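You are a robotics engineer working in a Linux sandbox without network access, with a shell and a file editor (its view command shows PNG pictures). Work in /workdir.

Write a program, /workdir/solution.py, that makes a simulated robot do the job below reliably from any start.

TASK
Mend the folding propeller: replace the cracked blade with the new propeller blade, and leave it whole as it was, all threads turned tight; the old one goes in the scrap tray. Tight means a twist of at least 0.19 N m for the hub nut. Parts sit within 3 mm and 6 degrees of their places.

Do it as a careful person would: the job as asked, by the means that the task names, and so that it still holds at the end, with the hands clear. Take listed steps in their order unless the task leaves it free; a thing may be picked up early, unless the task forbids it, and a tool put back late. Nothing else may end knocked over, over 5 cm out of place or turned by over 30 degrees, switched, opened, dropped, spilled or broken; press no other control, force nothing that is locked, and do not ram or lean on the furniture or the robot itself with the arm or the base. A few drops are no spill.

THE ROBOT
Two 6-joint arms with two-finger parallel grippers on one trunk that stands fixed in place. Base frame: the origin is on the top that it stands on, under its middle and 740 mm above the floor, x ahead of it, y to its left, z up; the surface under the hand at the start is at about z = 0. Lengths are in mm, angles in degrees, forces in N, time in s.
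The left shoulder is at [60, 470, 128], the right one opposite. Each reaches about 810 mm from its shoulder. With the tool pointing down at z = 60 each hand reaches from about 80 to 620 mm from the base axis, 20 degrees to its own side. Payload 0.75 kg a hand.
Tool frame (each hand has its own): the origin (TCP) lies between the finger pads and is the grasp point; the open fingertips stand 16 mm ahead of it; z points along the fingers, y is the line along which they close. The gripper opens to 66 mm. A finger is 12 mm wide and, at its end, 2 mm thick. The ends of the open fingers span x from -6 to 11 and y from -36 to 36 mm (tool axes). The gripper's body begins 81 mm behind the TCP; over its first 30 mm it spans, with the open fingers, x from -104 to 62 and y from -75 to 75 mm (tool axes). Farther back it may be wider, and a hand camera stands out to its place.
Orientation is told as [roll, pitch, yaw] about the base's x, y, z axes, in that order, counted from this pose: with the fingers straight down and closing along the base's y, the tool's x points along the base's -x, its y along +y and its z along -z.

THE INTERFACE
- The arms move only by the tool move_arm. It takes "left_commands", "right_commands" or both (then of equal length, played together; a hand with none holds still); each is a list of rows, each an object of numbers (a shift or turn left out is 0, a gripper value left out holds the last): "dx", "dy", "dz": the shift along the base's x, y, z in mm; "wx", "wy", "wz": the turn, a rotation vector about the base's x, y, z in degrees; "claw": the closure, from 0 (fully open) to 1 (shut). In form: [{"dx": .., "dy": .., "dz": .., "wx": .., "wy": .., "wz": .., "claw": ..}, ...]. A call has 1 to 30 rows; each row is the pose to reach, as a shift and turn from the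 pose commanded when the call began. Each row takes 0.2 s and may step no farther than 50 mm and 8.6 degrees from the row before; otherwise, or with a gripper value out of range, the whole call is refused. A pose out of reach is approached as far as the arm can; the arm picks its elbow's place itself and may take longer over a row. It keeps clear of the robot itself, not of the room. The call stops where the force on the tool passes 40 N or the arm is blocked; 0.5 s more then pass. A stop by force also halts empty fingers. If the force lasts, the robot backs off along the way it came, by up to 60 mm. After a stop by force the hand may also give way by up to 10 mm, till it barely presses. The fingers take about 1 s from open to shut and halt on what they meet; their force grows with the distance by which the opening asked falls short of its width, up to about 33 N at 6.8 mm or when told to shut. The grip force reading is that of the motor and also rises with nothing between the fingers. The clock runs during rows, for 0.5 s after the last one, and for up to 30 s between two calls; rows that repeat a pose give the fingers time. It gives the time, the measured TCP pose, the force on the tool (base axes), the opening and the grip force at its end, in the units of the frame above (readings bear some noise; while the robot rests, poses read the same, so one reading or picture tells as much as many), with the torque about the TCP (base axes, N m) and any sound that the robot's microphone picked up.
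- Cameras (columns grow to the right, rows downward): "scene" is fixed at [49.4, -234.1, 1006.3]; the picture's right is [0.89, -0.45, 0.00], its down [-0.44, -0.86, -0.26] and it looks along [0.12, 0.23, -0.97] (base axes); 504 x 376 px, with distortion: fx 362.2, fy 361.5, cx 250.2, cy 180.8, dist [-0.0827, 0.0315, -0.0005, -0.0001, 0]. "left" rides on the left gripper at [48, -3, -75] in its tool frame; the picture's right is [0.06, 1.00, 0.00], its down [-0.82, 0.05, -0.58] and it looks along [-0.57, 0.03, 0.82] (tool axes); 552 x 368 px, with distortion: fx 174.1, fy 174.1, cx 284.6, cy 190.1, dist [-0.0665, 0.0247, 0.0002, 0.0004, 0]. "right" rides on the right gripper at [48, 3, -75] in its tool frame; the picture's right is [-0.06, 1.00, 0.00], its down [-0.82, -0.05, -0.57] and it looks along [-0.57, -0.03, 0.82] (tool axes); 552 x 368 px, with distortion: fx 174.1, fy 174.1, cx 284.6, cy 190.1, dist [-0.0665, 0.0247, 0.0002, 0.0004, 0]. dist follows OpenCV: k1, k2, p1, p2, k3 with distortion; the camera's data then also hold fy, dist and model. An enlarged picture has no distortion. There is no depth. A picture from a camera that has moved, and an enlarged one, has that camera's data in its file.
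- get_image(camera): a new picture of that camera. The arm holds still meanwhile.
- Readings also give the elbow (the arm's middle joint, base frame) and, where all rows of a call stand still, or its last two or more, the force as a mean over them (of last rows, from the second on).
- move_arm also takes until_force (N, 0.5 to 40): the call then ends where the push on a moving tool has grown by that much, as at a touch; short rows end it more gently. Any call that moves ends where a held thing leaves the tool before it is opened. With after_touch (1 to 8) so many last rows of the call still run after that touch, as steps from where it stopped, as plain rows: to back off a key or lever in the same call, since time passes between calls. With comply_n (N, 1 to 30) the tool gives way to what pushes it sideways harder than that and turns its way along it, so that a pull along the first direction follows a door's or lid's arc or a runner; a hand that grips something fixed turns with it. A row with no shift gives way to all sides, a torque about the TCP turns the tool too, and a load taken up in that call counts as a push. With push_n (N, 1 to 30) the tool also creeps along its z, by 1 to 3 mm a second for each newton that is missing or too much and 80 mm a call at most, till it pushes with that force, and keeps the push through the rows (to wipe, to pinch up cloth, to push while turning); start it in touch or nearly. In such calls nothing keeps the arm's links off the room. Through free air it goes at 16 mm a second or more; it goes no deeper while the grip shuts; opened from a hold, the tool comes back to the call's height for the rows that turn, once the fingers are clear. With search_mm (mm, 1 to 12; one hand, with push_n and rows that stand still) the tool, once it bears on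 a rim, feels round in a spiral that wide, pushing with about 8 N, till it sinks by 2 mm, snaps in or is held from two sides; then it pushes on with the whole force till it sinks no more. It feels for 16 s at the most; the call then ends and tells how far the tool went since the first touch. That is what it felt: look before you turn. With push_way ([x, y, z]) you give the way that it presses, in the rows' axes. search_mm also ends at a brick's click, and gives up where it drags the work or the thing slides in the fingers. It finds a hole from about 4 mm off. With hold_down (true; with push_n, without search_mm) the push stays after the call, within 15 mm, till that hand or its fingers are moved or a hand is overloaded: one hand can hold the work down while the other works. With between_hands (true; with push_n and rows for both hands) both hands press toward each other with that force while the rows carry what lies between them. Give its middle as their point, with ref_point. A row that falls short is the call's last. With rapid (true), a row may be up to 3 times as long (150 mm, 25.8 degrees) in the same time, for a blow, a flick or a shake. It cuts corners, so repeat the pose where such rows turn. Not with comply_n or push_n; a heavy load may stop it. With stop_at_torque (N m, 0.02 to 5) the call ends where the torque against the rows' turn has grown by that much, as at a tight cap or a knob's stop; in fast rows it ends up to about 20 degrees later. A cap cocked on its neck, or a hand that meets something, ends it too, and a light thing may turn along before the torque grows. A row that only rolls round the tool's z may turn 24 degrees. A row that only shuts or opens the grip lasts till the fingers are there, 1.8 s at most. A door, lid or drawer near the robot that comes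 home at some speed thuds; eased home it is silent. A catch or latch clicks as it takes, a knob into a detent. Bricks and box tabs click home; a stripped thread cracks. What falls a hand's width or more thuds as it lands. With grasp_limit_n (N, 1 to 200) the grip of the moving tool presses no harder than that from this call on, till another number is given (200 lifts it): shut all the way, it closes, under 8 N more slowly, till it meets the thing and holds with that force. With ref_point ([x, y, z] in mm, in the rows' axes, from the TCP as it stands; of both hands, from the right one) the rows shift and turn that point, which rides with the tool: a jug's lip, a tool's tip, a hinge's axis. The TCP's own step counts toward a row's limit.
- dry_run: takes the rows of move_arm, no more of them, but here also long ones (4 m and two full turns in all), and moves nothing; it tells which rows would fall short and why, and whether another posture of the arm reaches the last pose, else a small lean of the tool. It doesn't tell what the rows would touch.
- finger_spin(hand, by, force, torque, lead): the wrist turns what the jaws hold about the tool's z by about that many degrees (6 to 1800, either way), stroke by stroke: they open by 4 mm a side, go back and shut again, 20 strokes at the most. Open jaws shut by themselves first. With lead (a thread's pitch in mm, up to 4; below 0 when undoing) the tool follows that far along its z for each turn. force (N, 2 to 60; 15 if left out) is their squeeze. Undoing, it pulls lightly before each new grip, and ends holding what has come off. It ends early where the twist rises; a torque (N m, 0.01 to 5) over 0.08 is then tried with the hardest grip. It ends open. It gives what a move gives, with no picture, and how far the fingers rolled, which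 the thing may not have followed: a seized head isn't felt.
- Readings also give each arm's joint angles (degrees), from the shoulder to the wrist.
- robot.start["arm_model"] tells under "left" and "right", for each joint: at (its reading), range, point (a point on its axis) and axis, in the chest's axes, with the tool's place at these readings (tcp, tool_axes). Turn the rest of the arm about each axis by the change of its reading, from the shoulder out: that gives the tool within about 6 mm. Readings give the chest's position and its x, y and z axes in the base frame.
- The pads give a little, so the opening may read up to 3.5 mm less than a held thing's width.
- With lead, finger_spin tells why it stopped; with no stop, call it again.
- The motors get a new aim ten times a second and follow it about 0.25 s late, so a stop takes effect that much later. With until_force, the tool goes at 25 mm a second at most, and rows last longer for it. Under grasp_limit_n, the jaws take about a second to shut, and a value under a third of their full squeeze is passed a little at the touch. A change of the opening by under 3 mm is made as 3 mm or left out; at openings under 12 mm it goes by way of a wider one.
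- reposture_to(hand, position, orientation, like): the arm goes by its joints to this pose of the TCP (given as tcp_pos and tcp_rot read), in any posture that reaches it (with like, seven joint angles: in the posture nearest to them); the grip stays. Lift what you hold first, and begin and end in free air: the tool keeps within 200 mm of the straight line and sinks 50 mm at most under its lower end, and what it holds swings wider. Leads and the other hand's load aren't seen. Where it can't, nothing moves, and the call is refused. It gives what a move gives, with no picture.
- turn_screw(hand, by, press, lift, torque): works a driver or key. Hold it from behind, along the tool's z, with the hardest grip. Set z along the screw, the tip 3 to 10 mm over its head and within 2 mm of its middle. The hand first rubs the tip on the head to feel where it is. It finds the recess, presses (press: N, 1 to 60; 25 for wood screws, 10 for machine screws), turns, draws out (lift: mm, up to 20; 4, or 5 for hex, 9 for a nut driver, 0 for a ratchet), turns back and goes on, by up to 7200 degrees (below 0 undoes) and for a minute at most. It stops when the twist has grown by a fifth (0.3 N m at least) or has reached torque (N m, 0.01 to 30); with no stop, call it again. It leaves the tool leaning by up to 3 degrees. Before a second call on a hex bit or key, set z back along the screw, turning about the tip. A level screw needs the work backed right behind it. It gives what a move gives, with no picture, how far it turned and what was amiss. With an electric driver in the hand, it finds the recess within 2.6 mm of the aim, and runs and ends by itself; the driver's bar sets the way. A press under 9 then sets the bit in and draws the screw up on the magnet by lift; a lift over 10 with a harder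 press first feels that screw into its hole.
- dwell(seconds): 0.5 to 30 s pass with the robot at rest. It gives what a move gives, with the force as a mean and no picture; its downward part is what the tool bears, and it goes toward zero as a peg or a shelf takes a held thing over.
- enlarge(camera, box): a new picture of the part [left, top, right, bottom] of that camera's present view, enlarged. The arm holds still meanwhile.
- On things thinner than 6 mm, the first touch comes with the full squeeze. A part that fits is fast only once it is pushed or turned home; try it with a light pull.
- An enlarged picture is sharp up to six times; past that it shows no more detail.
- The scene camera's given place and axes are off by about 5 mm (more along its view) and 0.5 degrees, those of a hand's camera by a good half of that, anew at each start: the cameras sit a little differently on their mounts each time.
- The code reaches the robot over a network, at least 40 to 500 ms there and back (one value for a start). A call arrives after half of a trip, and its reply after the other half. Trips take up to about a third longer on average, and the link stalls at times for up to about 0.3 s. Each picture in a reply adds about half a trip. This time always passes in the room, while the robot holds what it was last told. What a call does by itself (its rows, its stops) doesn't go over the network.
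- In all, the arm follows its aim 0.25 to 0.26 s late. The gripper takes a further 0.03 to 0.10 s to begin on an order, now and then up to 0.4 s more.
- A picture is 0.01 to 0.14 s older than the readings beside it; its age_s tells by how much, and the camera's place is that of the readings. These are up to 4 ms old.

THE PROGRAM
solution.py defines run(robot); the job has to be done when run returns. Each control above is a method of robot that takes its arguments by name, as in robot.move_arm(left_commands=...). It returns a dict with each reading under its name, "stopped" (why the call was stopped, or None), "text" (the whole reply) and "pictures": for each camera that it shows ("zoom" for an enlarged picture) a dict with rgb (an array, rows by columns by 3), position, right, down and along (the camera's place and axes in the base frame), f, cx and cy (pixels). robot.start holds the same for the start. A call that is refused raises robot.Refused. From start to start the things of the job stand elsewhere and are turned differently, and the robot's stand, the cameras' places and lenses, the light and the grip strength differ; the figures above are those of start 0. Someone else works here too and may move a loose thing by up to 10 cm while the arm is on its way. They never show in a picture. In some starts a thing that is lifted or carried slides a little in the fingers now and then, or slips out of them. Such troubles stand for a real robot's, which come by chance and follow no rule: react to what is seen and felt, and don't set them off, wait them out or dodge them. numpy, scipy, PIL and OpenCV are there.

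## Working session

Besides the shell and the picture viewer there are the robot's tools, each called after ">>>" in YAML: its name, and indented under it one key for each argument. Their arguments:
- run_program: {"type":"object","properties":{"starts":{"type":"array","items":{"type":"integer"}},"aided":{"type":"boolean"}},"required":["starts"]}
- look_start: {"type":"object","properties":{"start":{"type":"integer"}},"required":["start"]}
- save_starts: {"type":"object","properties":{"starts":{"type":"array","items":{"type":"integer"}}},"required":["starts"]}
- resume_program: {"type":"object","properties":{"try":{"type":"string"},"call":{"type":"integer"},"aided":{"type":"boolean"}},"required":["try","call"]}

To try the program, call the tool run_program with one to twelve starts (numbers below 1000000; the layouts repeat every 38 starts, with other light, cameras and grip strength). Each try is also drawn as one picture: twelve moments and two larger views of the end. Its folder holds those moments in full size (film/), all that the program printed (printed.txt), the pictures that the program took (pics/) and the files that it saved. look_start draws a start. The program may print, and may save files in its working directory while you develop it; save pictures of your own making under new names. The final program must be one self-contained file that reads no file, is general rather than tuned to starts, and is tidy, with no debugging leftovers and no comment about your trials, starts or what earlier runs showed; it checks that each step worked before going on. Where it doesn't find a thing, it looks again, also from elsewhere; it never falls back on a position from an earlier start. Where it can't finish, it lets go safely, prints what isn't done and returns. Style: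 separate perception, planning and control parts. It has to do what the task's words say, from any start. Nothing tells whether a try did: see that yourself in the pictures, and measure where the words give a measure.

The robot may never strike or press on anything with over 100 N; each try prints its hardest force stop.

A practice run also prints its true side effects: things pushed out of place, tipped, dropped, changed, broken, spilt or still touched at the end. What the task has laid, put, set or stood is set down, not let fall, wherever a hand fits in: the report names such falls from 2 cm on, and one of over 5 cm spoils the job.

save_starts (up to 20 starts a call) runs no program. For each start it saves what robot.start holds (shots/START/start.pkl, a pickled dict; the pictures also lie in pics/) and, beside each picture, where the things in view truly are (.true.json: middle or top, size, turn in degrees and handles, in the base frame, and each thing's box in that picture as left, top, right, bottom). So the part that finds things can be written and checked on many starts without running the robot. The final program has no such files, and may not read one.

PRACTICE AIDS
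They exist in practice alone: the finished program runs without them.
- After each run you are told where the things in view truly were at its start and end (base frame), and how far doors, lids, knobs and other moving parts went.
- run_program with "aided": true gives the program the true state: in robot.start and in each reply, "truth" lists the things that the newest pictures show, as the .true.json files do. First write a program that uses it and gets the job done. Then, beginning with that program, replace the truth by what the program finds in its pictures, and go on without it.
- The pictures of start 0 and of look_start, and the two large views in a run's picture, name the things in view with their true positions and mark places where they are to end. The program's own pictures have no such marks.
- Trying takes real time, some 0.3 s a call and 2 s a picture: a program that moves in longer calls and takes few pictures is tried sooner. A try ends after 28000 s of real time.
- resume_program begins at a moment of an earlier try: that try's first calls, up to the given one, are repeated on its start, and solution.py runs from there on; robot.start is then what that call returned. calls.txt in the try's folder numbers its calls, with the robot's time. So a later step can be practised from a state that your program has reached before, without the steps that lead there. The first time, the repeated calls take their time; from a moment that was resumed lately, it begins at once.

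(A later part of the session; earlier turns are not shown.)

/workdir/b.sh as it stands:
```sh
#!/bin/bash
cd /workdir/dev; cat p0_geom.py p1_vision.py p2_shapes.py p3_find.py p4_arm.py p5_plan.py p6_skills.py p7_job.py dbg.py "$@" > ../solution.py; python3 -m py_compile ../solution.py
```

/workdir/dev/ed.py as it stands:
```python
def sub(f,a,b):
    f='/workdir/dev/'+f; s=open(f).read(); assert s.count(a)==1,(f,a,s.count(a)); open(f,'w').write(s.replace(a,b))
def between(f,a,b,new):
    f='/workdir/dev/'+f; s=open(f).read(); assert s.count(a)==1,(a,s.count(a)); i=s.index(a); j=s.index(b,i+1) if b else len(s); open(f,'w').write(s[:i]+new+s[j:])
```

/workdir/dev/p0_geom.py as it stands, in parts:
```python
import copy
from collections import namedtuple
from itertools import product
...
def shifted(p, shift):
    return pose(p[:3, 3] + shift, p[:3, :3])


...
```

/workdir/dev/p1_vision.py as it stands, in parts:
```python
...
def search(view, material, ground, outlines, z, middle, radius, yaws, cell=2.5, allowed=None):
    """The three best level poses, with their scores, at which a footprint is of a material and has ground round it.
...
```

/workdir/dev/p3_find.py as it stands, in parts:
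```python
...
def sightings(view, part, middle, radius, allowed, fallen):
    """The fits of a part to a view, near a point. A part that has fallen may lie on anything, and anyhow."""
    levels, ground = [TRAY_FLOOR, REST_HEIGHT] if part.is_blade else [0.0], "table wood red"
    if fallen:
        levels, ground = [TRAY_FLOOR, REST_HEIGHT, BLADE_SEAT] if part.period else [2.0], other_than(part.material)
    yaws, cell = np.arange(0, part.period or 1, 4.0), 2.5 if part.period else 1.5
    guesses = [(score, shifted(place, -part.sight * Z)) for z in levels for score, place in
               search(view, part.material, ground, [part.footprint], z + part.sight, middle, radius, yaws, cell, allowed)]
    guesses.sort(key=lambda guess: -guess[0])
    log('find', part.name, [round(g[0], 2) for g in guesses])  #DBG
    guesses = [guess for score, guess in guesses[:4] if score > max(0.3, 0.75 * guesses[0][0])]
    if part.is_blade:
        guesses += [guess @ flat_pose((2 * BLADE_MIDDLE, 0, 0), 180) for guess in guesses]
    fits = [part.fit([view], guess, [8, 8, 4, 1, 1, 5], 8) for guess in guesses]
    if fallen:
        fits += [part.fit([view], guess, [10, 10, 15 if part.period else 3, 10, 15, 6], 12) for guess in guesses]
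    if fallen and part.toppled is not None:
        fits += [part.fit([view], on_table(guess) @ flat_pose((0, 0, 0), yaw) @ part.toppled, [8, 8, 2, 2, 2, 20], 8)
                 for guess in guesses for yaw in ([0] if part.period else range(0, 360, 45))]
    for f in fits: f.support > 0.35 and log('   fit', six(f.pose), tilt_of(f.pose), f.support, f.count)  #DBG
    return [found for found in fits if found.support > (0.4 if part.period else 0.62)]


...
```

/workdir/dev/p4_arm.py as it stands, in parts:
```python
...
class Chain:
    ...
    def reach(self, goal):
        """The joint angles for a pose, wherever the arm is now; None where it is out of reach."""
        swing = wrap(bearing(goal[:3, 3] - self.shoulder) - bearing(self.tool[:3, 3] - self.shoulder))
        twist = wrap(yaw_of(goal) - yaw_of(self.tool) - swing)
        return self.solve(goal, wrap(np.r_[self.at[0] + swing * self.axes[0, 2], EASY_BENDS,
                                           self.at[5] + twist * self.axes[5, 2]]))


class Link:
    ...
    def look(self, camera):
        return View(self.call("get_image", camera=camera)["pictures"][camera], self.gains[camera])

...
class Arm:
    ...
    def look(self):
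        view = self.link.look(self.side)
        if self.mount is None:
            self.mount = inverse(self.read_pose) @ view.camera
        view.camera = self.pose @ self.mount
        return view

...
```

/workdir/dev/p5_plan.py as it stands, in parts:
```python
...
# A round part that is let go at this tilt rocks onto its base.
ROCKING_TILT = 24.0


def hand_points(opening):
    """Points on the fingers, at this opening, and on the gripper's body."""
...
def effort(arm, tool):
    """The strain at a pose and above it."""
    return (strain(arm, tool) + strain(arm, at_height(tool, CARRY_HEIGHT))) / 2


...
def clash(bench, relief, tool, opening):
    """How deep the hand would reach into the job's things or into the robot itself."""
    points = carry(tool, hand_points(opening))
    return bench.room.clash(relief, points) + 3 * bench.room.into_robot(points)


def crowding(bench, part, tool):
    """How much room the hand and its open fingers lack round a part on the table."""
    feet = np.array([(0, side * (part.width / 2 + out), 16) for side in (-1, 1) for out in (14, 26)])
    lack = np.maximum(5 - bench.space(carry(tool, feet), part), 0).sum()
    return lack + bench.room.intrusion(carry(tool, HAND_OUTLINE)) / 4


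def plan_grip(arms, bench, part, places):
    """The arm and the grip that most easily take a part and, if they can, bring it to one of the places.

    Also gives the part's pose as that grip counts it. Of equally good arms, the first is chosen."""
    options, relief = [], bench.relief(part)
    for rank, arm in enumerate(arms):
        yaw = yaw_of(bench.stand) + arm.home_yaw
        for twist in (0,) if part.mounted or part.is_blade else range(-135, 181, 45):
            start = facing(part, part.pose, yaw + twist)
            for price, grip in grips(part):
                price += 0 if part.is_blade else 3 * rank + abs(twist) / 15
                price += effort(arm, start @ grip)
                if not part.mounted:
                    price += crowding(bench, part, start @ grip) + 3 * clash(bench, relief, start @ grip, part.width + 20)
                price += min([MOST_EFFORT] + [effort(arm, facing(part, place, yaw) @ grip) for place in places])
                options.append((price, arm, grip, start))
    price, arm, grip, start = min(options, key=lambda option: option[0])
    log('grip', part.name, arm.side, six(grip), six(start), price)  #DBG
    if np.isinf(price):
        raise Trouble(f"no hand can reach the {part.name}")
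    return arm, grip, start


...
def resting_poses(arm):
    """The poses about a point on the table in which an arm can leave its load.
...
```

>>> run_program:
  starts: [46,50,35,45,52,53,54,55,56,57,59,60]
  aided: true

```text
start 46: the program ran to its end; ended at 642 s after 446 calls; force stops 0; side effects: none; picture: runs/034_start46/film.png
truly, at the start (base frame, mm): propeller blade middle [102.0, 305.0, 28.0], turned 17.0 degrees; propeller blade middle [115.0, 103.0, 49.0], turned 90.0 degrees; clamp bar middle [115.0, 0.0, 57.0], turned -90.0 degrees; spinner middle [115.0, 0.0, 85.0], turned -90.0 degrees; cracked blade middle [115.0, -103.0, 49.0], turned -90.0 degrees; scrap tray top [231.0, 6.0, 4.0], turned -167.0 degrees; field case middle [470.0, -430.0, 38.0], turned -90.0 degrees; blade rest middle [101.0, 304.0, 12.0], turned -73.0 degrees; parts bin middle [450.0, 340.0, 30.0], turned -90.0 degrees; leaflet middle [452.0, 7.0, 133.0], turned -81.0 degrees; scrap tray middle [231.0, 6.0, 14.0], turned -167.0 degrees; parts bin middle [450.0, 510.0, 30.0], turned -90.0 degrees
truly, at the end (base frame, mm): propeller blade middle [115.0, -103.0, 49.0], turned -90.0 degrees; propeller blade middle [115.0, 103.0, 49.0], turned 90.0 degrees; clamp bar middle [116.0, 0.0, 57.0], turned -90.0 degrees; spinner middle [115.0, 0.0, 85.0], turned -89.0 degrees; cracked blade middle [234.0, 0.0, 8.0], turned -76.0 degrees; scrap tray top [231.0, 5.0, 4.0], turned -167.0 degrees; field case middle [470.0, -430.0, 38.0], turned -90.0 degrees; parts bin middle [450.0, 510.0, 30.0], turned -90.0 degrees; parts bin middle [450.0, 340.0, 30.0], turned -90.0 degrees; blade rest middle [101.0, 304.0, 12.0], turned -73.0 degrees
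The propeller is mended.

start 50: the program ran to its end; ended at 703 s after 438 calls; force stops 0; side effects: none; picture: runs/034_start50/film.png
truly, at the start (base frame, mm): propeller blade middle [305.0, 370.0, 28.0], turned -11.0 degrees; propeller blade middle [215.0, 153.0, 49.0], turned 90.0 degrees; clamp bar middle [215.0, 50.0, 57.0], turned -90.0 degrees; spinner middle [215.0, 50.0, 85.0], turned -90.0 degrees; cracked blade middle [215.0, -53.0, 49.0], turned -90.0 degrees; scrap tray top [178.0, -285.0, 4.0], turned -94.0 degrees; leaflet middle [468.0, 54.0, 133.0], turned -82.0 degrees; blade rest middle [303.0, 370.0, 12.0], turned -101.0 degrees; parts bin middle [550.0, 390.0, 30.0], turned -90.0 degrees; scrap tray middle [178.0, -285.0, 14.0], turned -94.0 degrees; field case middle [570.0, -380.0, 38.0], turned -90.0 degrees; copper link middle [-20.0, -150.0, 8.0], turned -90.0 degrees; parts bin middle [550.0, 560.0, 30.0], turned -90.0 degrees
truly, at the end (base frame, mm): propeller blade middle [215.0, -53.0, 49.0], turned -90.0 degrees; propeller blade middle [215.0, 153.0, 49.0], turned 90.0 degrees; clamp bar middle [215.0, 50.0, 57.0], turned -90.0 degrees; spinner middle [215.0, 50.0, 85.0], turned -90.0 degrees; cracked blade middle [178.0, -283.0, 8.0], turned 175.0 degrees; scrap tray top [178.0, -285.0, 4.0], turned -94.0 degrees; blade rest middle [303.0, 370.0, 12.0], turned -101.0 degrees; parts bin middle [550.0, 390.0, 30.0], turned -90.0 degrees; parts bin middle [550.0, 560.0, 30.0], turned -90.0 degrees; field case middle [570.0, -380.0, 38.0], turned -90.0 degrees; scrap tray middle [178.0, -285.0, 14.0], turned -94.0 degrees
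Could not fit the clamp bar: the left arm did not get there: stopped in row 5 (left hand): the held thing left the tool; the commanded pose is now the measured one.
The propeller is mended.

start 35: the program ran to its end; ended at 564 s after 435 calls; force stops 0; side effects: none; picture: runs/034_start35/film.png
truly, at the start (base frame, mm): propeller blade middle [277.0, 416.0, 28.0], turned 8.0 degrees; propeller blade middle [215.0, 203.0, 49.0], turned 90.0 degrees; clamp bar middle [215.0, 100.0, 57.0], turned -90.0 degrees; spinner middle [215.0, 100.0, 85.0], turned -90.0 degrees; cracked blade middle [215.0, -3.0, 49.0], turned -90.0 degrees; scrap tray top [313.0, -246.0, 4.0], turned -110.0 degrees; field case middle [570.0, -330.0, 38.0], turned -90.0 degrees; scrap tray middle [313.0, -246.0, 14.0], turned -110.0 degrees; blade rest middle [275.0, 416.0, 12.0], turned -82.0 degrees; leaflet middle [560.0, 94.0, 133.0], turned -102.0 degrees; parts bin middle [550.0, 440.0, 30.0], turned -90.0 degrees
truly, at the end (base frame, mm): propeller blade middle [215.0, -3.0, 49.0], turned -90.0 degrees; propeller blade middle [215.0, 203.0, 49.0], turned 90.0 degrees; clamp bar middle [215.0, 100.0, 57.0], turned -91.0 degrees; spinner middle [215.0, 100.0, 85.0], turned -89.0 degrees; cracked blade middle [311.0, -247.0, 8.0], turned -21.0 degrees; scrap tray top [313.0, -246.0, 4.0], turned -110.0 degrees; blade rest middle [275.0, 416.0, 12.0], turned -82.0 degrees; parts bin middle [550.0, 440.0, 30.0], turned -90.0 degrees; scrap tray middle [313.0, -246.0, 14.0], turned -110.0 degrees; parts bin middle [550.0, 610.0, 30.0], turned -90.0 degrees; field case middle [570.0, -330.0, 38.0], turned -90.0 degrees
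Could not fit the clamp bar: the clamp bar is not where it was.
The propeller is mended.

start 45: the program ran to its end; ended at 695 s after 480 calls; force stops 0; side effects: none; picture: runs/034_start45/film.png
truly, at the start (base frame, mm): propeller blade middle [181.0, 297.0, 28.0], turned 26.0 degrees; propeller blade middle [215.0, 103.0, 49.0], turned 90.0 degrees; clamp bar middle [215.0, 0.0, 57.0], turned -90.0 degrees; spinner middle [215.0, 0.0, 85.0], turned -90.0 degrees; cracked blade middle [215.0, -103.0, 49.0], turned -90.0 degrees; scrap tray top [293.0, -344.0, 4.0], turned -75.0 degrees; leaflet middle [517.0, 2.0, 133.0], turned -98.0 degrees; scrap tray middle [293.0, -344.0, 14.0], turned -75.0 degrees; blade rest middle [179.0, 297.0, 12.0], turned -64.0 degrees; parts bin middle [550.0, 340.0, 30.0], turned -90.0 degrees; copper link middle [-20.0, -200.0, 8.0], turned -90.0 degrees; field case middle [570.0, -430.0, 38.0], turned -90.0 degrees
truly, at the end (base frame, mm): propeller blade middle [215.0, -103.0, 49.0], turned -90.0 degrees; propeller blade middle [215.0, 103.0, 49.0], turned 90.0 degrees; clamp bar middle [216.0, 0.0, 57.0], turned -90.0 degrees; spinner middle [215.0, 0.0, 85.0], turned -90.0 degrees; cracked blade middle [294.0, -341.0, 8.0], turned 15.0 degrees; scrap tray top [293.0, -344.0, 4.0], turned -75.0 degrees; scrap tray middle [293.0, -344.0, 14.0], turned -75.0 degrees; field case middle [570.0, -430.0, 38.0], turned -90.0 degrees; parts bin middle [550.0, 510.0, 30.0], turned -90.0 degrees; blade rest middle [179.0, 297.0, 12.0], turned -64.0 degrees; parts bin middle [550.0, 340.0, 30.0], turned -90.0 degrees
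Could not take the clamp bar off: the left arm did not get there: stopped in row 17 (left hand): the held thing left the tool; the commanded pose is now the measured one.
The propeller is mended.

start 52: the program ran to its end; ended at 582 s after 437 calls; force stops 0; side effects: none; picture: runs/034_start52/film.png
truly, at the start (base frame, mm): propeller blade middle [152.0, 262.0, 28.0], turned -22.0 degrees; propeller blade middle [165.0, 103.0, 49.0], turned 90.0 degrees; clamp bar middle [165.0, 0.0, 57.0], turned -90.0 degrees; spinner middle [165.0, 0.0, 85.0], turned -90.0 degrees; cracked blade middle [165.0, -103.0, 49.0], turned -90.0 degrees; scrap tray top [132.0, -268.0, 4.0], turned -86.0 degrees; leaflet middle [409.0, 14.0, 133.0], turned -92.0 degrees; blade rest middle [151.0, 263.0, 12.0], turned -112.0 degrees; scrap tray middle [132.0, -268.0, 14.0], turned -86.0 degrees; parts bin middle [500.0, 340.0, 30.0], turned -90.0 degrees; field case middle [520.0, -430.0, 38.0], turned -90.0 degrees
truly, at the end (base frame, mm): propeller blade middle [165.0, -102.0, 49.0], turned -90.0 degrees; propeller blade middle [165.0, 103.0, 49.0], turned 90.0 degrees; clamp bar middle [166.0, -1.0, 57.0], turned -90.0 degrees; spinner middle [165.0, 0.0, 85.0], turned -90.0 degrees; cracked blade middle [130.0, -263.0, 8.0], turned 4.0 degrees; scrap tray top [132.0, -267.0, 4.0], turned -87.0 degrees; field case middle [520.0, -430.0, 38.0], turned -90.0 degrees; parts bin middle [500.0, 510.0, 30.0], turned -90.0 degrees; parts bin middle [500.0, 340.0, 30.0], turned -90.0 degrees; blade rest middle [151.0, 263.0, 12.0], turned -112.0 degrees; scrap tray middle [132.0, -267.0, 14.0], turned -87.0 degrees
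The propeller is mended.

start 53: the program ran to its end; ended at 675 s after 459 calls; force stops 0; side effects: none; picture: runs/034_start53/film.png
truly, at the start (base frame, mm): propeller blade middle [193.0, 238.0, 28.0], turned 4.0 degrees; propeller blade middle [215.0, 103.0, 49.0], turned 90.0 degrees; clamp bar middle [215.0, 0.0, 57.0], turned -90.0 degrees; spinner middle [215.0, 0.0, 85.0], turned -90.0 degrees; cracked blade middle [215.0, -103.0, 49.0], turned -90.0 degrees; scrap tray top [262.0, -284.0, 4.0], turned -104.0 degrees; scrap tray middle [262.0, -284.0, 14.0], turned -104.0 degrees; leaflet middle [573.0, 5.0, 133.0], turned -98.0 degrees; blade rest middle [192.0, 238.0, 12.0], turned -86.0 degrees; parts bin middle [550.0, 340.0, 30.0], turned -90.0 degrees; copper link middle [-20.0, -200.0, 8.0], turned -90.0 degrees; field case middle [570.0, -430.0, 38.0], turned -90.0 degrees
truly, at the end (base frame, mm): propeller blade middle [215.0, -103.0, 49.0], turned -90.0 degrees; propeller blade middle [215.0, 102.0, 49.0], turned 90.0 degrees; clamp bar middle [215.0, 0.0, 57.0], turned -90.0 degrees; spinner middle [215.0, 0.0, 85.0], turned -90.0 degrees; cracked blade middle [258.0, -284.0, 8.0], turned -14.0 degrees; scrap tray top [262.0, -284.0, 4.0], turned -104.0 degrees; scrap tray middle [262.0, -284.0, 14.0], turned -104.0 degrees; parts bin middle [550.0, 510.0, 30.0], turned -90.0 degrees; field case middle [570.0, -430.0, 38.0], turned -90.0 degrees; parts bin middle [550.0, 340.0, 30.0], turned -90.0 degrees; blade rest middle [192.0, 238.0, 12.0], turned -86.0 degrees
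The propeller is mended.

start 54: the program ran to its end; ended at 747 s after 476 calls; force stops 0; side effects: none; picture: runs/034_start54/film.png
truly, at the start (base frame, mm): propeller blade middle [241.0, 269.0, 28.0], turned 22.0 degrees; propeller blade middle [215.0, 103.0, 49.0], turned 90.0 degrees; clamp bar middle [215.0, 0.0, 57.0], turned -90.0 degrees; spinner middle [215.0, 0.0, 85.0], turned -90.0 degrees; cracked blade middle [215.0, -103.0, 49.0], turned -90.0 degrees; scrap tray top [171.0, -297.0, 4.0], turned -118.0 degrees; blade rest middle [239.0, 268.0, 12.0], turned -68.0 degrees; leaflet middle [547.0, 22.0, 133.0], turned -86.0 degrees; scrap tray middle [171.0, -297.0, 14.0], turned -118.0 degrees; parts bin middle [550.0, 340.0, 30.0], turned -90.0 degrees; copper link middle [-20.0, -200.0, 8.0], turned -90.0 degrees
truly, at the end (base frame, mm): propeller blade middle [215.0, -103.0, 49.0], turned -90.0 degrees; propeller blade middle [215.0, 103.0, 49.0], turned 90.0 degrees; clamp bar middle [215.0, -1.0, 57.0], turned -90.0 degrees; spinner middle [215.0, 0.0, 85.0], turned -101.0 degrees; cracked blade middle [174.0, -294.0, 8.0], turned -28.0 degrees; scrap tray top [171.0, -297.0, 4.0], turned -118.0 degrees; field case middle [570.0, -430.0, 38.0], turned -90.0 degrees; blade rest middle [239.0, 268.0, 12.0], turned -68.0 degrees; scrap tray middle [171.0, -297.0, 14.0], turned -118.0 degrees
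Could not start the hub nut: the hub nut is not where it was.
The propeller is mended.

start 55: the program ran to its end; ended at 652 s after 423 calls; force stops 0; side effects: none; picture: runs/034_start55/film.png
truly, at the start (base frame, mm): propeller blade middle [243.0, 364.0, 28.0], turned 37.0 degrees; propeller blade middle [215.0, 153.0, 49.0], turned 90.0 degrees; clamp bar middle [215.0, 50.0, 57.0], turned -90.0 degrees; spinner middle [215.0, 50.0, 85.0], turned -90.0 degrees; cracked blade middle [215.0, -53.0, 49.0], turned -90.0 degrees; scrap tray top [203.0, -288.0, 4.0], turned -123.0 degrees; blade rest middle [241.0, 363.0, 12.0], turned -53.0 degrees; leaflet middle [560.0, 15.0, 133.0], turned -97.0 degrees; scrap tray middle [203.0, -288.0, 14.0], turned -123.0 degrees; parts bin middle [550.0, 390.0, 30.0], turned -90.0 degrees; copper link middle [-20.0, -150.0, 8.0], turned -90.0 degrees
truly, at the end (base frame, mm): propeller blade middle [215.0, -53.0, 49.0], turned -90.0 degrees; propeller blade middle [215.0, 153.0, 49.0], turned 90.0 degrees; clamp bar middle [215.0, 50.0, 57.0], turned -90.0 degrees; spinner middle [215.0, 50.0, 85.0], turned -90.0 degrees; cracked blade middle [209.0, -285.0, 8.0], turned -33.0 degrees; scrap tray top [203.0, -288.0, 4.0], turned -123.0 degrees; blade rest middle [241.0, 363.0, 12.0], turned -53.0 degrees; field case middle [570.0, -380.0, 38.0], turned -90.0 degrees; scrap tray middle [203.0, -288.0, 14.0], turned -123.0 degrees; parts bin middle [550.0, 390.0, 30.0], turned -90.0 degrees; parts bin middle [550.0, 560.0, 30.0], turned -90.0 degrees
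The propeller is mended.

start 56: the program ran to its end; ended at 593 s after 422 calls; force stops 0; side effects: none; picture: runs/034_start56/film.png
truly, at the start (base frame, mm): propeller blade middle [308.0, 436.0, 28.0], turned 13.0 degrees; propeller blade middle [215.0, 203.0, 49.0], turned 90.0 degrees; clamp bar middle [215.0, 100.0, 57.0], turned -90.0 degrees; spinner middle [215.0, 100.0, 85.0], turned -90.0 degrees; cracked blade middle [215.0, -3.0, 49.0], turned -90.0 degrees; scrap tray top [213.0, -131.0, 4.0], turned -114.0 degrees; field case middle [570.0, -330.0, 38.0], turned -90.0 degrees; blade rest middle [306.0, 435.0, 12.0], turned -77.0 degrees; parts bin middle [550.0, 440.0, 30.0], turned -90.0 degrees; leaflet middle [476.0, 96.0, 133.0], turned -83.0 degrees; parts bin middle [550.0, 610.0, 30.0], turned -90.0 degrees; scrap tray middle [213.0, -131.0, 14.0], turned -114.0 degrees
truly, at the end (base frame, mm): propeller blade middle [215.0, -3.0, 49.0], turned -90.0 degrees; propeller blade middle [215.0, 203.0, 49.0], turned 90.0 degrees; clamp bar middle [215.0, 99.0, 57.0], turned -90.0 degrees; spinner middle [215.0, 100.0, 85.0], turned -90.0 degrees; cracked blade middle [215.0, -124.0, 8.0], turned 156.0 degrees; scrap tray top [213.0, -131.0, 4.0], turned -114.0 degrees; blade rest middle [306.0, 435.0, 12.0], turned -77.0 degrees; parts bin middle [550.0, 440.0, 30.0], turned -90.0 degrees; field case middle [570.0, -330.0, 38.0], turned -90.0 degrees; parts bin middle [550.0, 610.0, 30.0], turned -90.0 degrees
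The propeller is mended.

start 57: the program ran to its end; ended at 701 s after 451 calls; force stops 0; side effects: none; picture: runs/034_start57/film.png
truly, at the start (base frame, mm): propeller blade middle [257.0, 375.0, 28.0], turned 1.0 degrees; propeller blade middle [165.0, 203.0, 49.0], turned 90.0 degrees; clamp bar middle [165.0, 100.0, 57.0], turned -90.0 degrees; spinner middle [165.0, 100.0, 85.0], turned -90.0 degrees; cracked blade middle [165.0, -3.0, 49.0], turned -90.0 degrees; scrap tray top [196.0, -237.0, 4.0], turned -81.0 degrees; field case middle [520.0, -330.0, 38.0], turned -90.0 degrees; blade rest middle [255.0, 375.0, 12.0], turned -89.0 degrees; parts bin middle [500.0, 440.0, 30.0], turned -90.0 degrees; scrap tray middle [196.0, -237.0, 14.0], turned -81.0 degrees; parts bin middle [500.0, 610.0, 30.0], turned -90.0 degrees; leaflet middle [506.0, 84.0, 133.0], turned -87.0 degrees
truly, at the end (base frame, mm): propeller blade middle [165.0, -3.0, 49.0], turned -90.0 degrees; propeller blade middle [165.0, 203.0, 49.0], turned 90.0 degrees; clamp bar middle [165.0, 100.0, 57.0], turned -90.0 degrees; spinner middle [165.0, 100.0, 85.0], turned -90.0 degrees; cracked blade middle [197.0, -238.0, 8.0], turned -172.0 degrees; scrap tray top [196.0, -237.0, 4.0], turned -81.0 degrees; blade rest middle [255.0, 375.0, 12.0], turned -89.0 degrees; parts bin middle [500.0, 440.0, 30.0], turned -90.0 degrees; field case middle [520.0, -330.0, 38.0], turned -90.0 degrees; parts bin middle [500.0, 610.0, 30.0], turned -90.0 degrees; scrap tray middle [196.0, -237.0, 14.0], turned -81.0 degrees
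Could not start the hub nut: the hub nut is not where it was.
The propeller is mended.

start 59: the program ran to its end; ended at 772 s after 511 calls; force stops 0; side effects: none; picture: runs/034_start59/film.png
truly, at the start (base frame, mm): propeller blade middle [201.0, 331.0, 28.0], turned 24.0 degrees; propeller blade middle [165.0, 103.0, 49.0], turned 90.0 degrees; clamp bar middle [165.0, 0.0, 57.0], turned -90.0 degrees; spinner middle [165.0, 0.0, 85.0], turned -90.0 degrees; cracked blade middle [165.0, -103.0, 49.0], turned -90.0 degrees; scrap tray top [169.0, -260.0, 4.0], turned -78.0 degrees; leaflet middle [434.0, 3.0, 133.0], turned -82.0 degrees; blade rest middle [199.0, 331.0, 12.0], turned -66.0 degrees; scrap tray middle [169.0, -260.0, 14.0], turned -78.0 degrees; parts bin middle [500.0, 340.0, 30.0], turned -90.0 degrees; field case middle [520.0, -430.0, 38.0], turned -90.0 degrees; parts bin middle [500.0, 510.0, 30.0], turned -90.0 degrees
truly, at the end (base frame, mm): propeller blade middle [165.0, -103.0, 49.0], turned -90.0 degrees; propeller blade middle [165.0, 103.0, 49.0], turned 90.0 degrees; clamp bar middle [165.0, 0.0, 57.0], turned -91.0 degrees; spinner middle [165.0, 0.0, 85.0], turned -91.0 degrees; cracked blade middle [168.0, -257.0, 8.0], turned -168.0 degrees; scrap tray top [170.0, -260.0, 4.0], turned -78.0 degrees; field case middle [520.0, -430.0, 38.0], turned -90.0 degrees; parts bin middle [500.0, 510.0, 30.0], turned -90.0 degrees; blade rest middle [199.0, 331.0, 12.0], turned -66.0 degrees; parts bin middle [500.0, 340.0, 30.0], turned -90.0 degrees; scrap tray middle [170.0, -260.0, 14.0], turned -78.0 degrees
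Could not fit the clamp bar: the clamp bar is not where it was.
The propeller is mended.

start 60: the program ran to its end; ended at 594 s after 433 calls; force stops 0; side effects: none; picture: runs/034_start60/film.png
truly, at the start (base frame, mm): propeller blade middle [167.0, 231.0, 28.0], turned -15.0 degrees; propeller blade middle [215.0, 53.0, 49.0], turned 90.0 degrees; clamp bar middle [215.0, -50.0, 57.0], turned -90.0 degrees; spinner middle [215.0, -50.0, 85.0], turned -90.0 degrees; cracked blade middle [215.0, -153.0, 49.0], turned -90.0 degrees; scrap tray top [295.0, -371.0, 4.0], turned -61.0 degrees; scrap tray middle [295.0, -371.0, 14.0], turned -61.0 degrees; leaflet middle [574.0, -17.0, 133.0], turned -101.0 degrees; blade rest middle [165.0, 232.0, 12.0], turned -105.0 degrees; parts bin middle [550.0, 290.0, 30.0], turned -90.0 degrees; field case middle [570.0, -480.0, 38.0], turned -90.0 degrees; copper link middle [-20.0, -250.0, 8.0], turned -90.0 degrees
truly, at the end (base frame, mm): propeller blade middle [215.0, -153.0, 49.0], turned -90.0 degrees; propeller blade middle [215.0, 53.0, 49.0], turned 90.0 degrees; clamp bar middle [216.0, -50.0, 57.0], turned -90.0 degrees; hub nut middle [215.0, -50.0, 69.0], turned -135.0 degrees; spinner middle [215.0, -50.0, 85.0], turned -90.0 degrees; cracked blade middle [294.0, -369.0, 8.0], turned -151.0 degrees; scrap tray top [295.0, -371.0, 4.0], turned -61.0 degrees; scrap tray middle [295.0, -371.0, 14.0], turned -61.0 degrees; field case middle [570.0, -480.0, 38.0], turned -90.0 degrees; parts bin middle [550.0, 460.0, 30.0], turned -90.0 degrees; parts bin middle [550.0, 290.0, 30.0], turned -90.0 degrees; blade rest middle [165.0, 232.0, 12.0], turned -105.0 degrees
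The propeller is mended.
```

```bash
cd /workdir; for s in 35 54 57 59; do echo "--- $s"; grep -n -B7 -A12 'TROUBLE' runs/034_start$s/log.txt | grep -v 'truth \(prop\|scrap\|leaf\|blade r\|parts\|field\|copper\|crack\)' | cut -c1-200; grep parking runs/034_start$s/log.txt; done
```

```text
--- 35
172-#215 ===== keep the good blade in its place 303.20
173-#215 ===== fit the clamp bar 303.20
174-#215 grip clamp bar left [ 3.  0. 18.  0.  0.  0.] [301.78 215.98   1.46   0.54  -0.17 -89.01] 0.00
175-#218 find clamp bar [0.9, 0.63, 0.6]
176-#218    fit [300.54 215.1   -0.86  -0.09  -0.24  90.85] 0.26 0.99 200
177-#218    truth clamp bar [308.0, 201.0, 5.0] -90.00 0
178-#222 close clamp bar [300.54 215.1   -0.86   0.09   0.24 -89.15] [0. 0. 0. 0. 0. 0.] 0.00 0 [4.  4.  3.  1.5 1.5 3. ]
179:#222 TROUBLE the clamp bar is not where it was 311.70
182-#222    truth clamp bar [351.0, 246.0, 5.0] -85.00 0
183-#222    truth hub nut [121.0, 135.0, 8.0] 52.00 0
184-#222    truth spinner [305.0, 100.0, 23.0] -90.00 0
#41 parking spinner [ 90.     0.     0.     0.     0.   -89.76] [302.61 115.5 ] 4.50
#97 parking hub nut [-90.    40.     0.     0.     0.   -90.26] [122.06 152.94] 4.92
#119 parking clamp bar [ 90.   100.     0.     0.     0.   -89.98] [301.19 215.49] 6.73
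--- 54
203-#260 seat clamp bar (53.0,) [-0.39 -0.37 52.89  0.94 -0.63  0.03] 0.85 300
204-#260 ===== start the hub nut 436.30
205-#260 grip hub nut left [ 1.   0.  19.5  0.   0.   0. ] [121.05 156.45   0.58   0.13  -0.4  -90.11] 0.00
206-#263 find hub nut [0.92, 0.52, 0.5]
207-#263    fit [119.95 157.03   3.03  -0.11  -0.09   0.  ] 0.14 0.95 173
208-#263    truth hub nut [123.0, 159.0, 8.0] -141.00 0
209-#267 close hub nut [119.95 157.03   3.03   0.09  -0.11 -90.11] [ 0.  0.  0.  0.  0. -0.] 0.00 0 [4.  4.  3.  1.5 1.5 4. ]
210:#267 TROUBLE the hub nut is not where it was 446.70
213-#267    truth clamp bar [215.0, -1.0, 58.0] -90.00 0
214-#267    truth hub nut [128.0, 62.0, 8.0] -143.00 0
215-#267    truth spinner [303.0, 100.0, 23.0] -100.00 0
222-#274 find hub nut [1.0, 0.57, 0.55]
#44 parking spinner [ 90.   100.     0.     0.     0.   -90.16] [300.96  96.76] 7.15
#104 parking hub nut [-90.   160.     0.     0.     0.   -90.61] [121.07 157.09] 9.18
#127 parking clamp bar [120.   180.     0.     0.     0.   -89.88] [331.11 176.7 ] 12.05
--- 57
201-#247 seat clamp bar (53.0,) [ 0.    0.17 52.67  0.58  0.06  0.41] 0.82 300
202-#247 ===== start the hub nut 405.50
203-#247 grip hub nut left [ 1.   0.  19.5  0.   0.   0. ] [ 71.8  188.72  -0.2   -0.07  -0.03 -89.76] 0.00
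204-#250 find hub nut [0.9, 0.5, 0.47]
205-#250    fit [ 70.97 188.7   -0.53   0.08  -0.    -0.  ] 0.08 1.00 183
206-#250    truth hub nut [72.0, 178.0, 8.0] -120.00 0
207-#254 close hub nut [ 70.97 188.7   -0.53   0.     0.08 -89.76] [ 0.  0.  0.  0.  0. -0.] 0.00 0 [4.  4.  3.  1.5 1.5 4. ]
208:#254 TROUBLE the hub nut is not where it was 415.80
211-#254    truth clamp bar [165.0, 100.0, 58.0] -90.00 0
212-#254    truth hub nut [18.0, 125.0, 8.0] -120.00 0
213-#254    truth spinner [257.0, 101.0, 23.0] -90.00 0
220-#261 find hub nut [0.86, 0.48, 0.45]
#39 parking spinner [ 90.     0.     0.     0.     0.   -90.19] [252.38 109.56] 4.50
#99 parking hub nut [-90.    80.     0.     0.     0.   -90.45] [ 72.05 188.81] 6.02
#125 parking clamp bar [ 90.   100.     0.     0.     0.   -89.86] [251.96 209.56] 6.73
--- 59
180-#229 ===== keep the good blade in its place 381.60
181-#229 ===== fit the clamp bar 381.60
182-#229 grip clamp bar left [ 3.  0. 18.  0.  0.  0.] [ 70.59 180.4   -0.75  -0.14   0.18 -89.69] 0.00
183-#232 find clamp bar [0.89, 0.61, 0.58]
184-#232    fit [ 70.9  181.42  -1.12   0.14  -0.24  90.26] 0.28 0.99 201
185-#232    truth clamp bar [74.0, 178.0, 5.0] -90.00 0
186-#236 close clamp bar [ 70.9  181.42  -1.12  -0.14   0.24 -89.74] [0. 0. 0. 0. 0. 0.] 0.00 0 [4.  4.  3.  1.5 1.5 3. ]
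187:#236 TROUBLE the clamp bar is not where it was 392.60
190-#236    truth clamp bar [93.0, 129.0, 5.0] -91.00 0
191-#236    truth hub nut [254.0, 161.0, 8.0] 44.00 0
192-#236    truth spinner [255.0, 80.0, 23.0] -90.00 0
199-#243 find clamp bar [0.92, 0.61, 0.61]
#43 parking spinner [ 90.    80.     0.     0.     0.   -89.98] [251.08  81.99] 6.02
#99 parking hub nut [ 90.   160.     0.     0.     0.   -90.78] [250.66 161.98] 9.18
#123 parking clamp bar [-90.   180.     0.     0.     0.   -89.69] [ 70.56 181.04] 10.06
```

```bash
cd /workdir; cat > f.sh <<'EOF'
#!/bin/bash
# final build: no debugging lines
cd /workdir/dev; cat p0_geom.py p1_vision.py p2_shapes.py p3_find.py p4_arm.py p5_plan.py p6_skills.py p7_job.py | grep -v '#DBG' | python3 -c "
import sys,re
s=sys.stdin.read(); s=re.sub(r'\n{4,}','\n\n\n',s); s=re.sub(r'(?<=[^\n])\n\n(# ={70,}\n# [A-Z])',r'\n\n\n\1',s); open('${1:-/workdir/solution.py}','w').write(s.rstrip()+'\n')"
python3 -m py_compile ${1:-/workdir/solution.py}
EOF
chmod +x f.sh; ./f.sh /tmp/final.py; wc -l /tmp/final.py; awk 'length>120{print FILENAME": "FNR": "$0}' /tmp/final.py; python3 -m pyflakes /tmp/final.py 2>&1 | head; python3 - <<'EOF'
import ast,re,collections
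s=open('/tmp/final.py').read(); t=ast.parse(s)
names=set()
for n in ast.walk(t):
    if isinstance(n,(ast.FunctionDef,ast.ClassDef)): names.add(n.name)
    if isinstance(n,ast.Name) and isinstance(n.ctx,ast.Store): names.add(n.id)
    if isinstance(n,ast.Attribute) and isinstance(n.ctx,ast.Store): names.add(n.attr)
    if isinstance(n,ast.arg): names.add(n.arg)
for n in sorted(names):
    if len(re.findall(r'\b'+n+r'\b',s))<2: print('unused',n)
EOF
```

```text
1823 /tmp/final.py
/tmp/final.py: 549:                search(view, part.material, ground, [part.footprint], z + part.sight, middle, radius, yaws, cell, allowed)]
/tmp/final.py: 1076:                     price += crowding(bench, part, start @ grip) + 3 * clash(bench, relief, start @ grip, part.width + 20)
/tmp/final.py: 1159:     """A pose for an arm's load on the bare table: near the stand, clear of the rest, and easy for the taker to reach."""
/tmp/final.py: 1164:     for x, y, resting in product((*range(-150, -80, 15), *range(90, 220, 15)), range(-240, 241, 20), resting_poses(arm)):
python3.13: No module named pyflakes
```

```bash
cd /workdir; cat > /tmp/e2.py <<'EOF'
import sys; sys.path.insert(0,'/workdir/dev')
from ed import *
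sub('p3_find.py','''    guesses = [(score, shifted(place, -part.sight * Z)) for z in levels for score, place in
               search(view, part.material, ground, [part.footprint], z + part.sight, middle, radius, yaws, cell, allowed)]
''','''    guesses = [(score, shifted(place, -part.sight * Z)) for z in levels
               for score, place in search(view, part.material, ground, [part.footprint], z + part.sight,
                                          middle, radius, yaws, cell, allowed)]
''')
sub('p5_plan.py','''                price += 0 if part.is_blade else 3 * rank + abs(twist) / 15
                price += effort(arm, start @ grip)
                if not part.mounted:
                    price += crowding(bench, part, start @ grip) + 3 * clash(bench, relief, start @ grip, part.width + 20)
''','''                tool = start @ grip
                price += effort(arm, tool) + (0 if part.is_blade else 3 * rank + abs(twist) / 15)
                if not part.mounted:
                    price += crowding(bench, part, tool) + 3 * clash(bench, relief, tool, part.width + 20)
''')
sub('p5_plan.py','''"""A pose for an arm's load on the bare table: near the stand, clear of the rest, and easy for the taker to reach."""''','''"""A pose for an arm's load on the bare table: near the stand, clear of the rest, and easy for the taker."""''')
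sub('p5_plan.py','''    for x, y, resting in product((*range(-150, -80, 15), *range(90, 220, 15)), range(-240, 241, 20), resting_poses(arm)):
''','''    for x, y, resting in product(PARKING_XS, PARKING_YS, resting_poses(arm)):
''')
sub('p5_plan.py','''ROCKING_TILT = 24.0
''','''ROCKING_TILT = 24.0
# Where a part may be set down, in the stand's frame.
PARKING_XS, PARKING_YS = (*range(-150, -80, 15), *range(90, 220, 15)), range(-240, 241, 20)
''')
sub('p0_geom.py','import copy\n','''"""Mends the folding propeller.

The spinner, the hub nut and the clamp bar are taken off and set aside, the cracked blade is laid in the scrap
tray, the new blade goes on its pin, and the hub is built up again with the nut turned tight.

Perception fits the things' outlines to the pictures; the stand serves as the landmark by which each hand learns
where it truly is. Planning chooses hands, grips, ways and places. Control moves the arms, and checks each step by
sight and by feel. A step that fails is tried again from a fresh look.
"""

import copy
''')
EOF
python3 /tmp/e2.py; ./f.sh /tmp/final.py; awk 'length>120' /tmp/final.py; ./b.sh; df -h /workdir | tail -1
```

```text
/dev/vda        252G   19G   63G  24% /
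```

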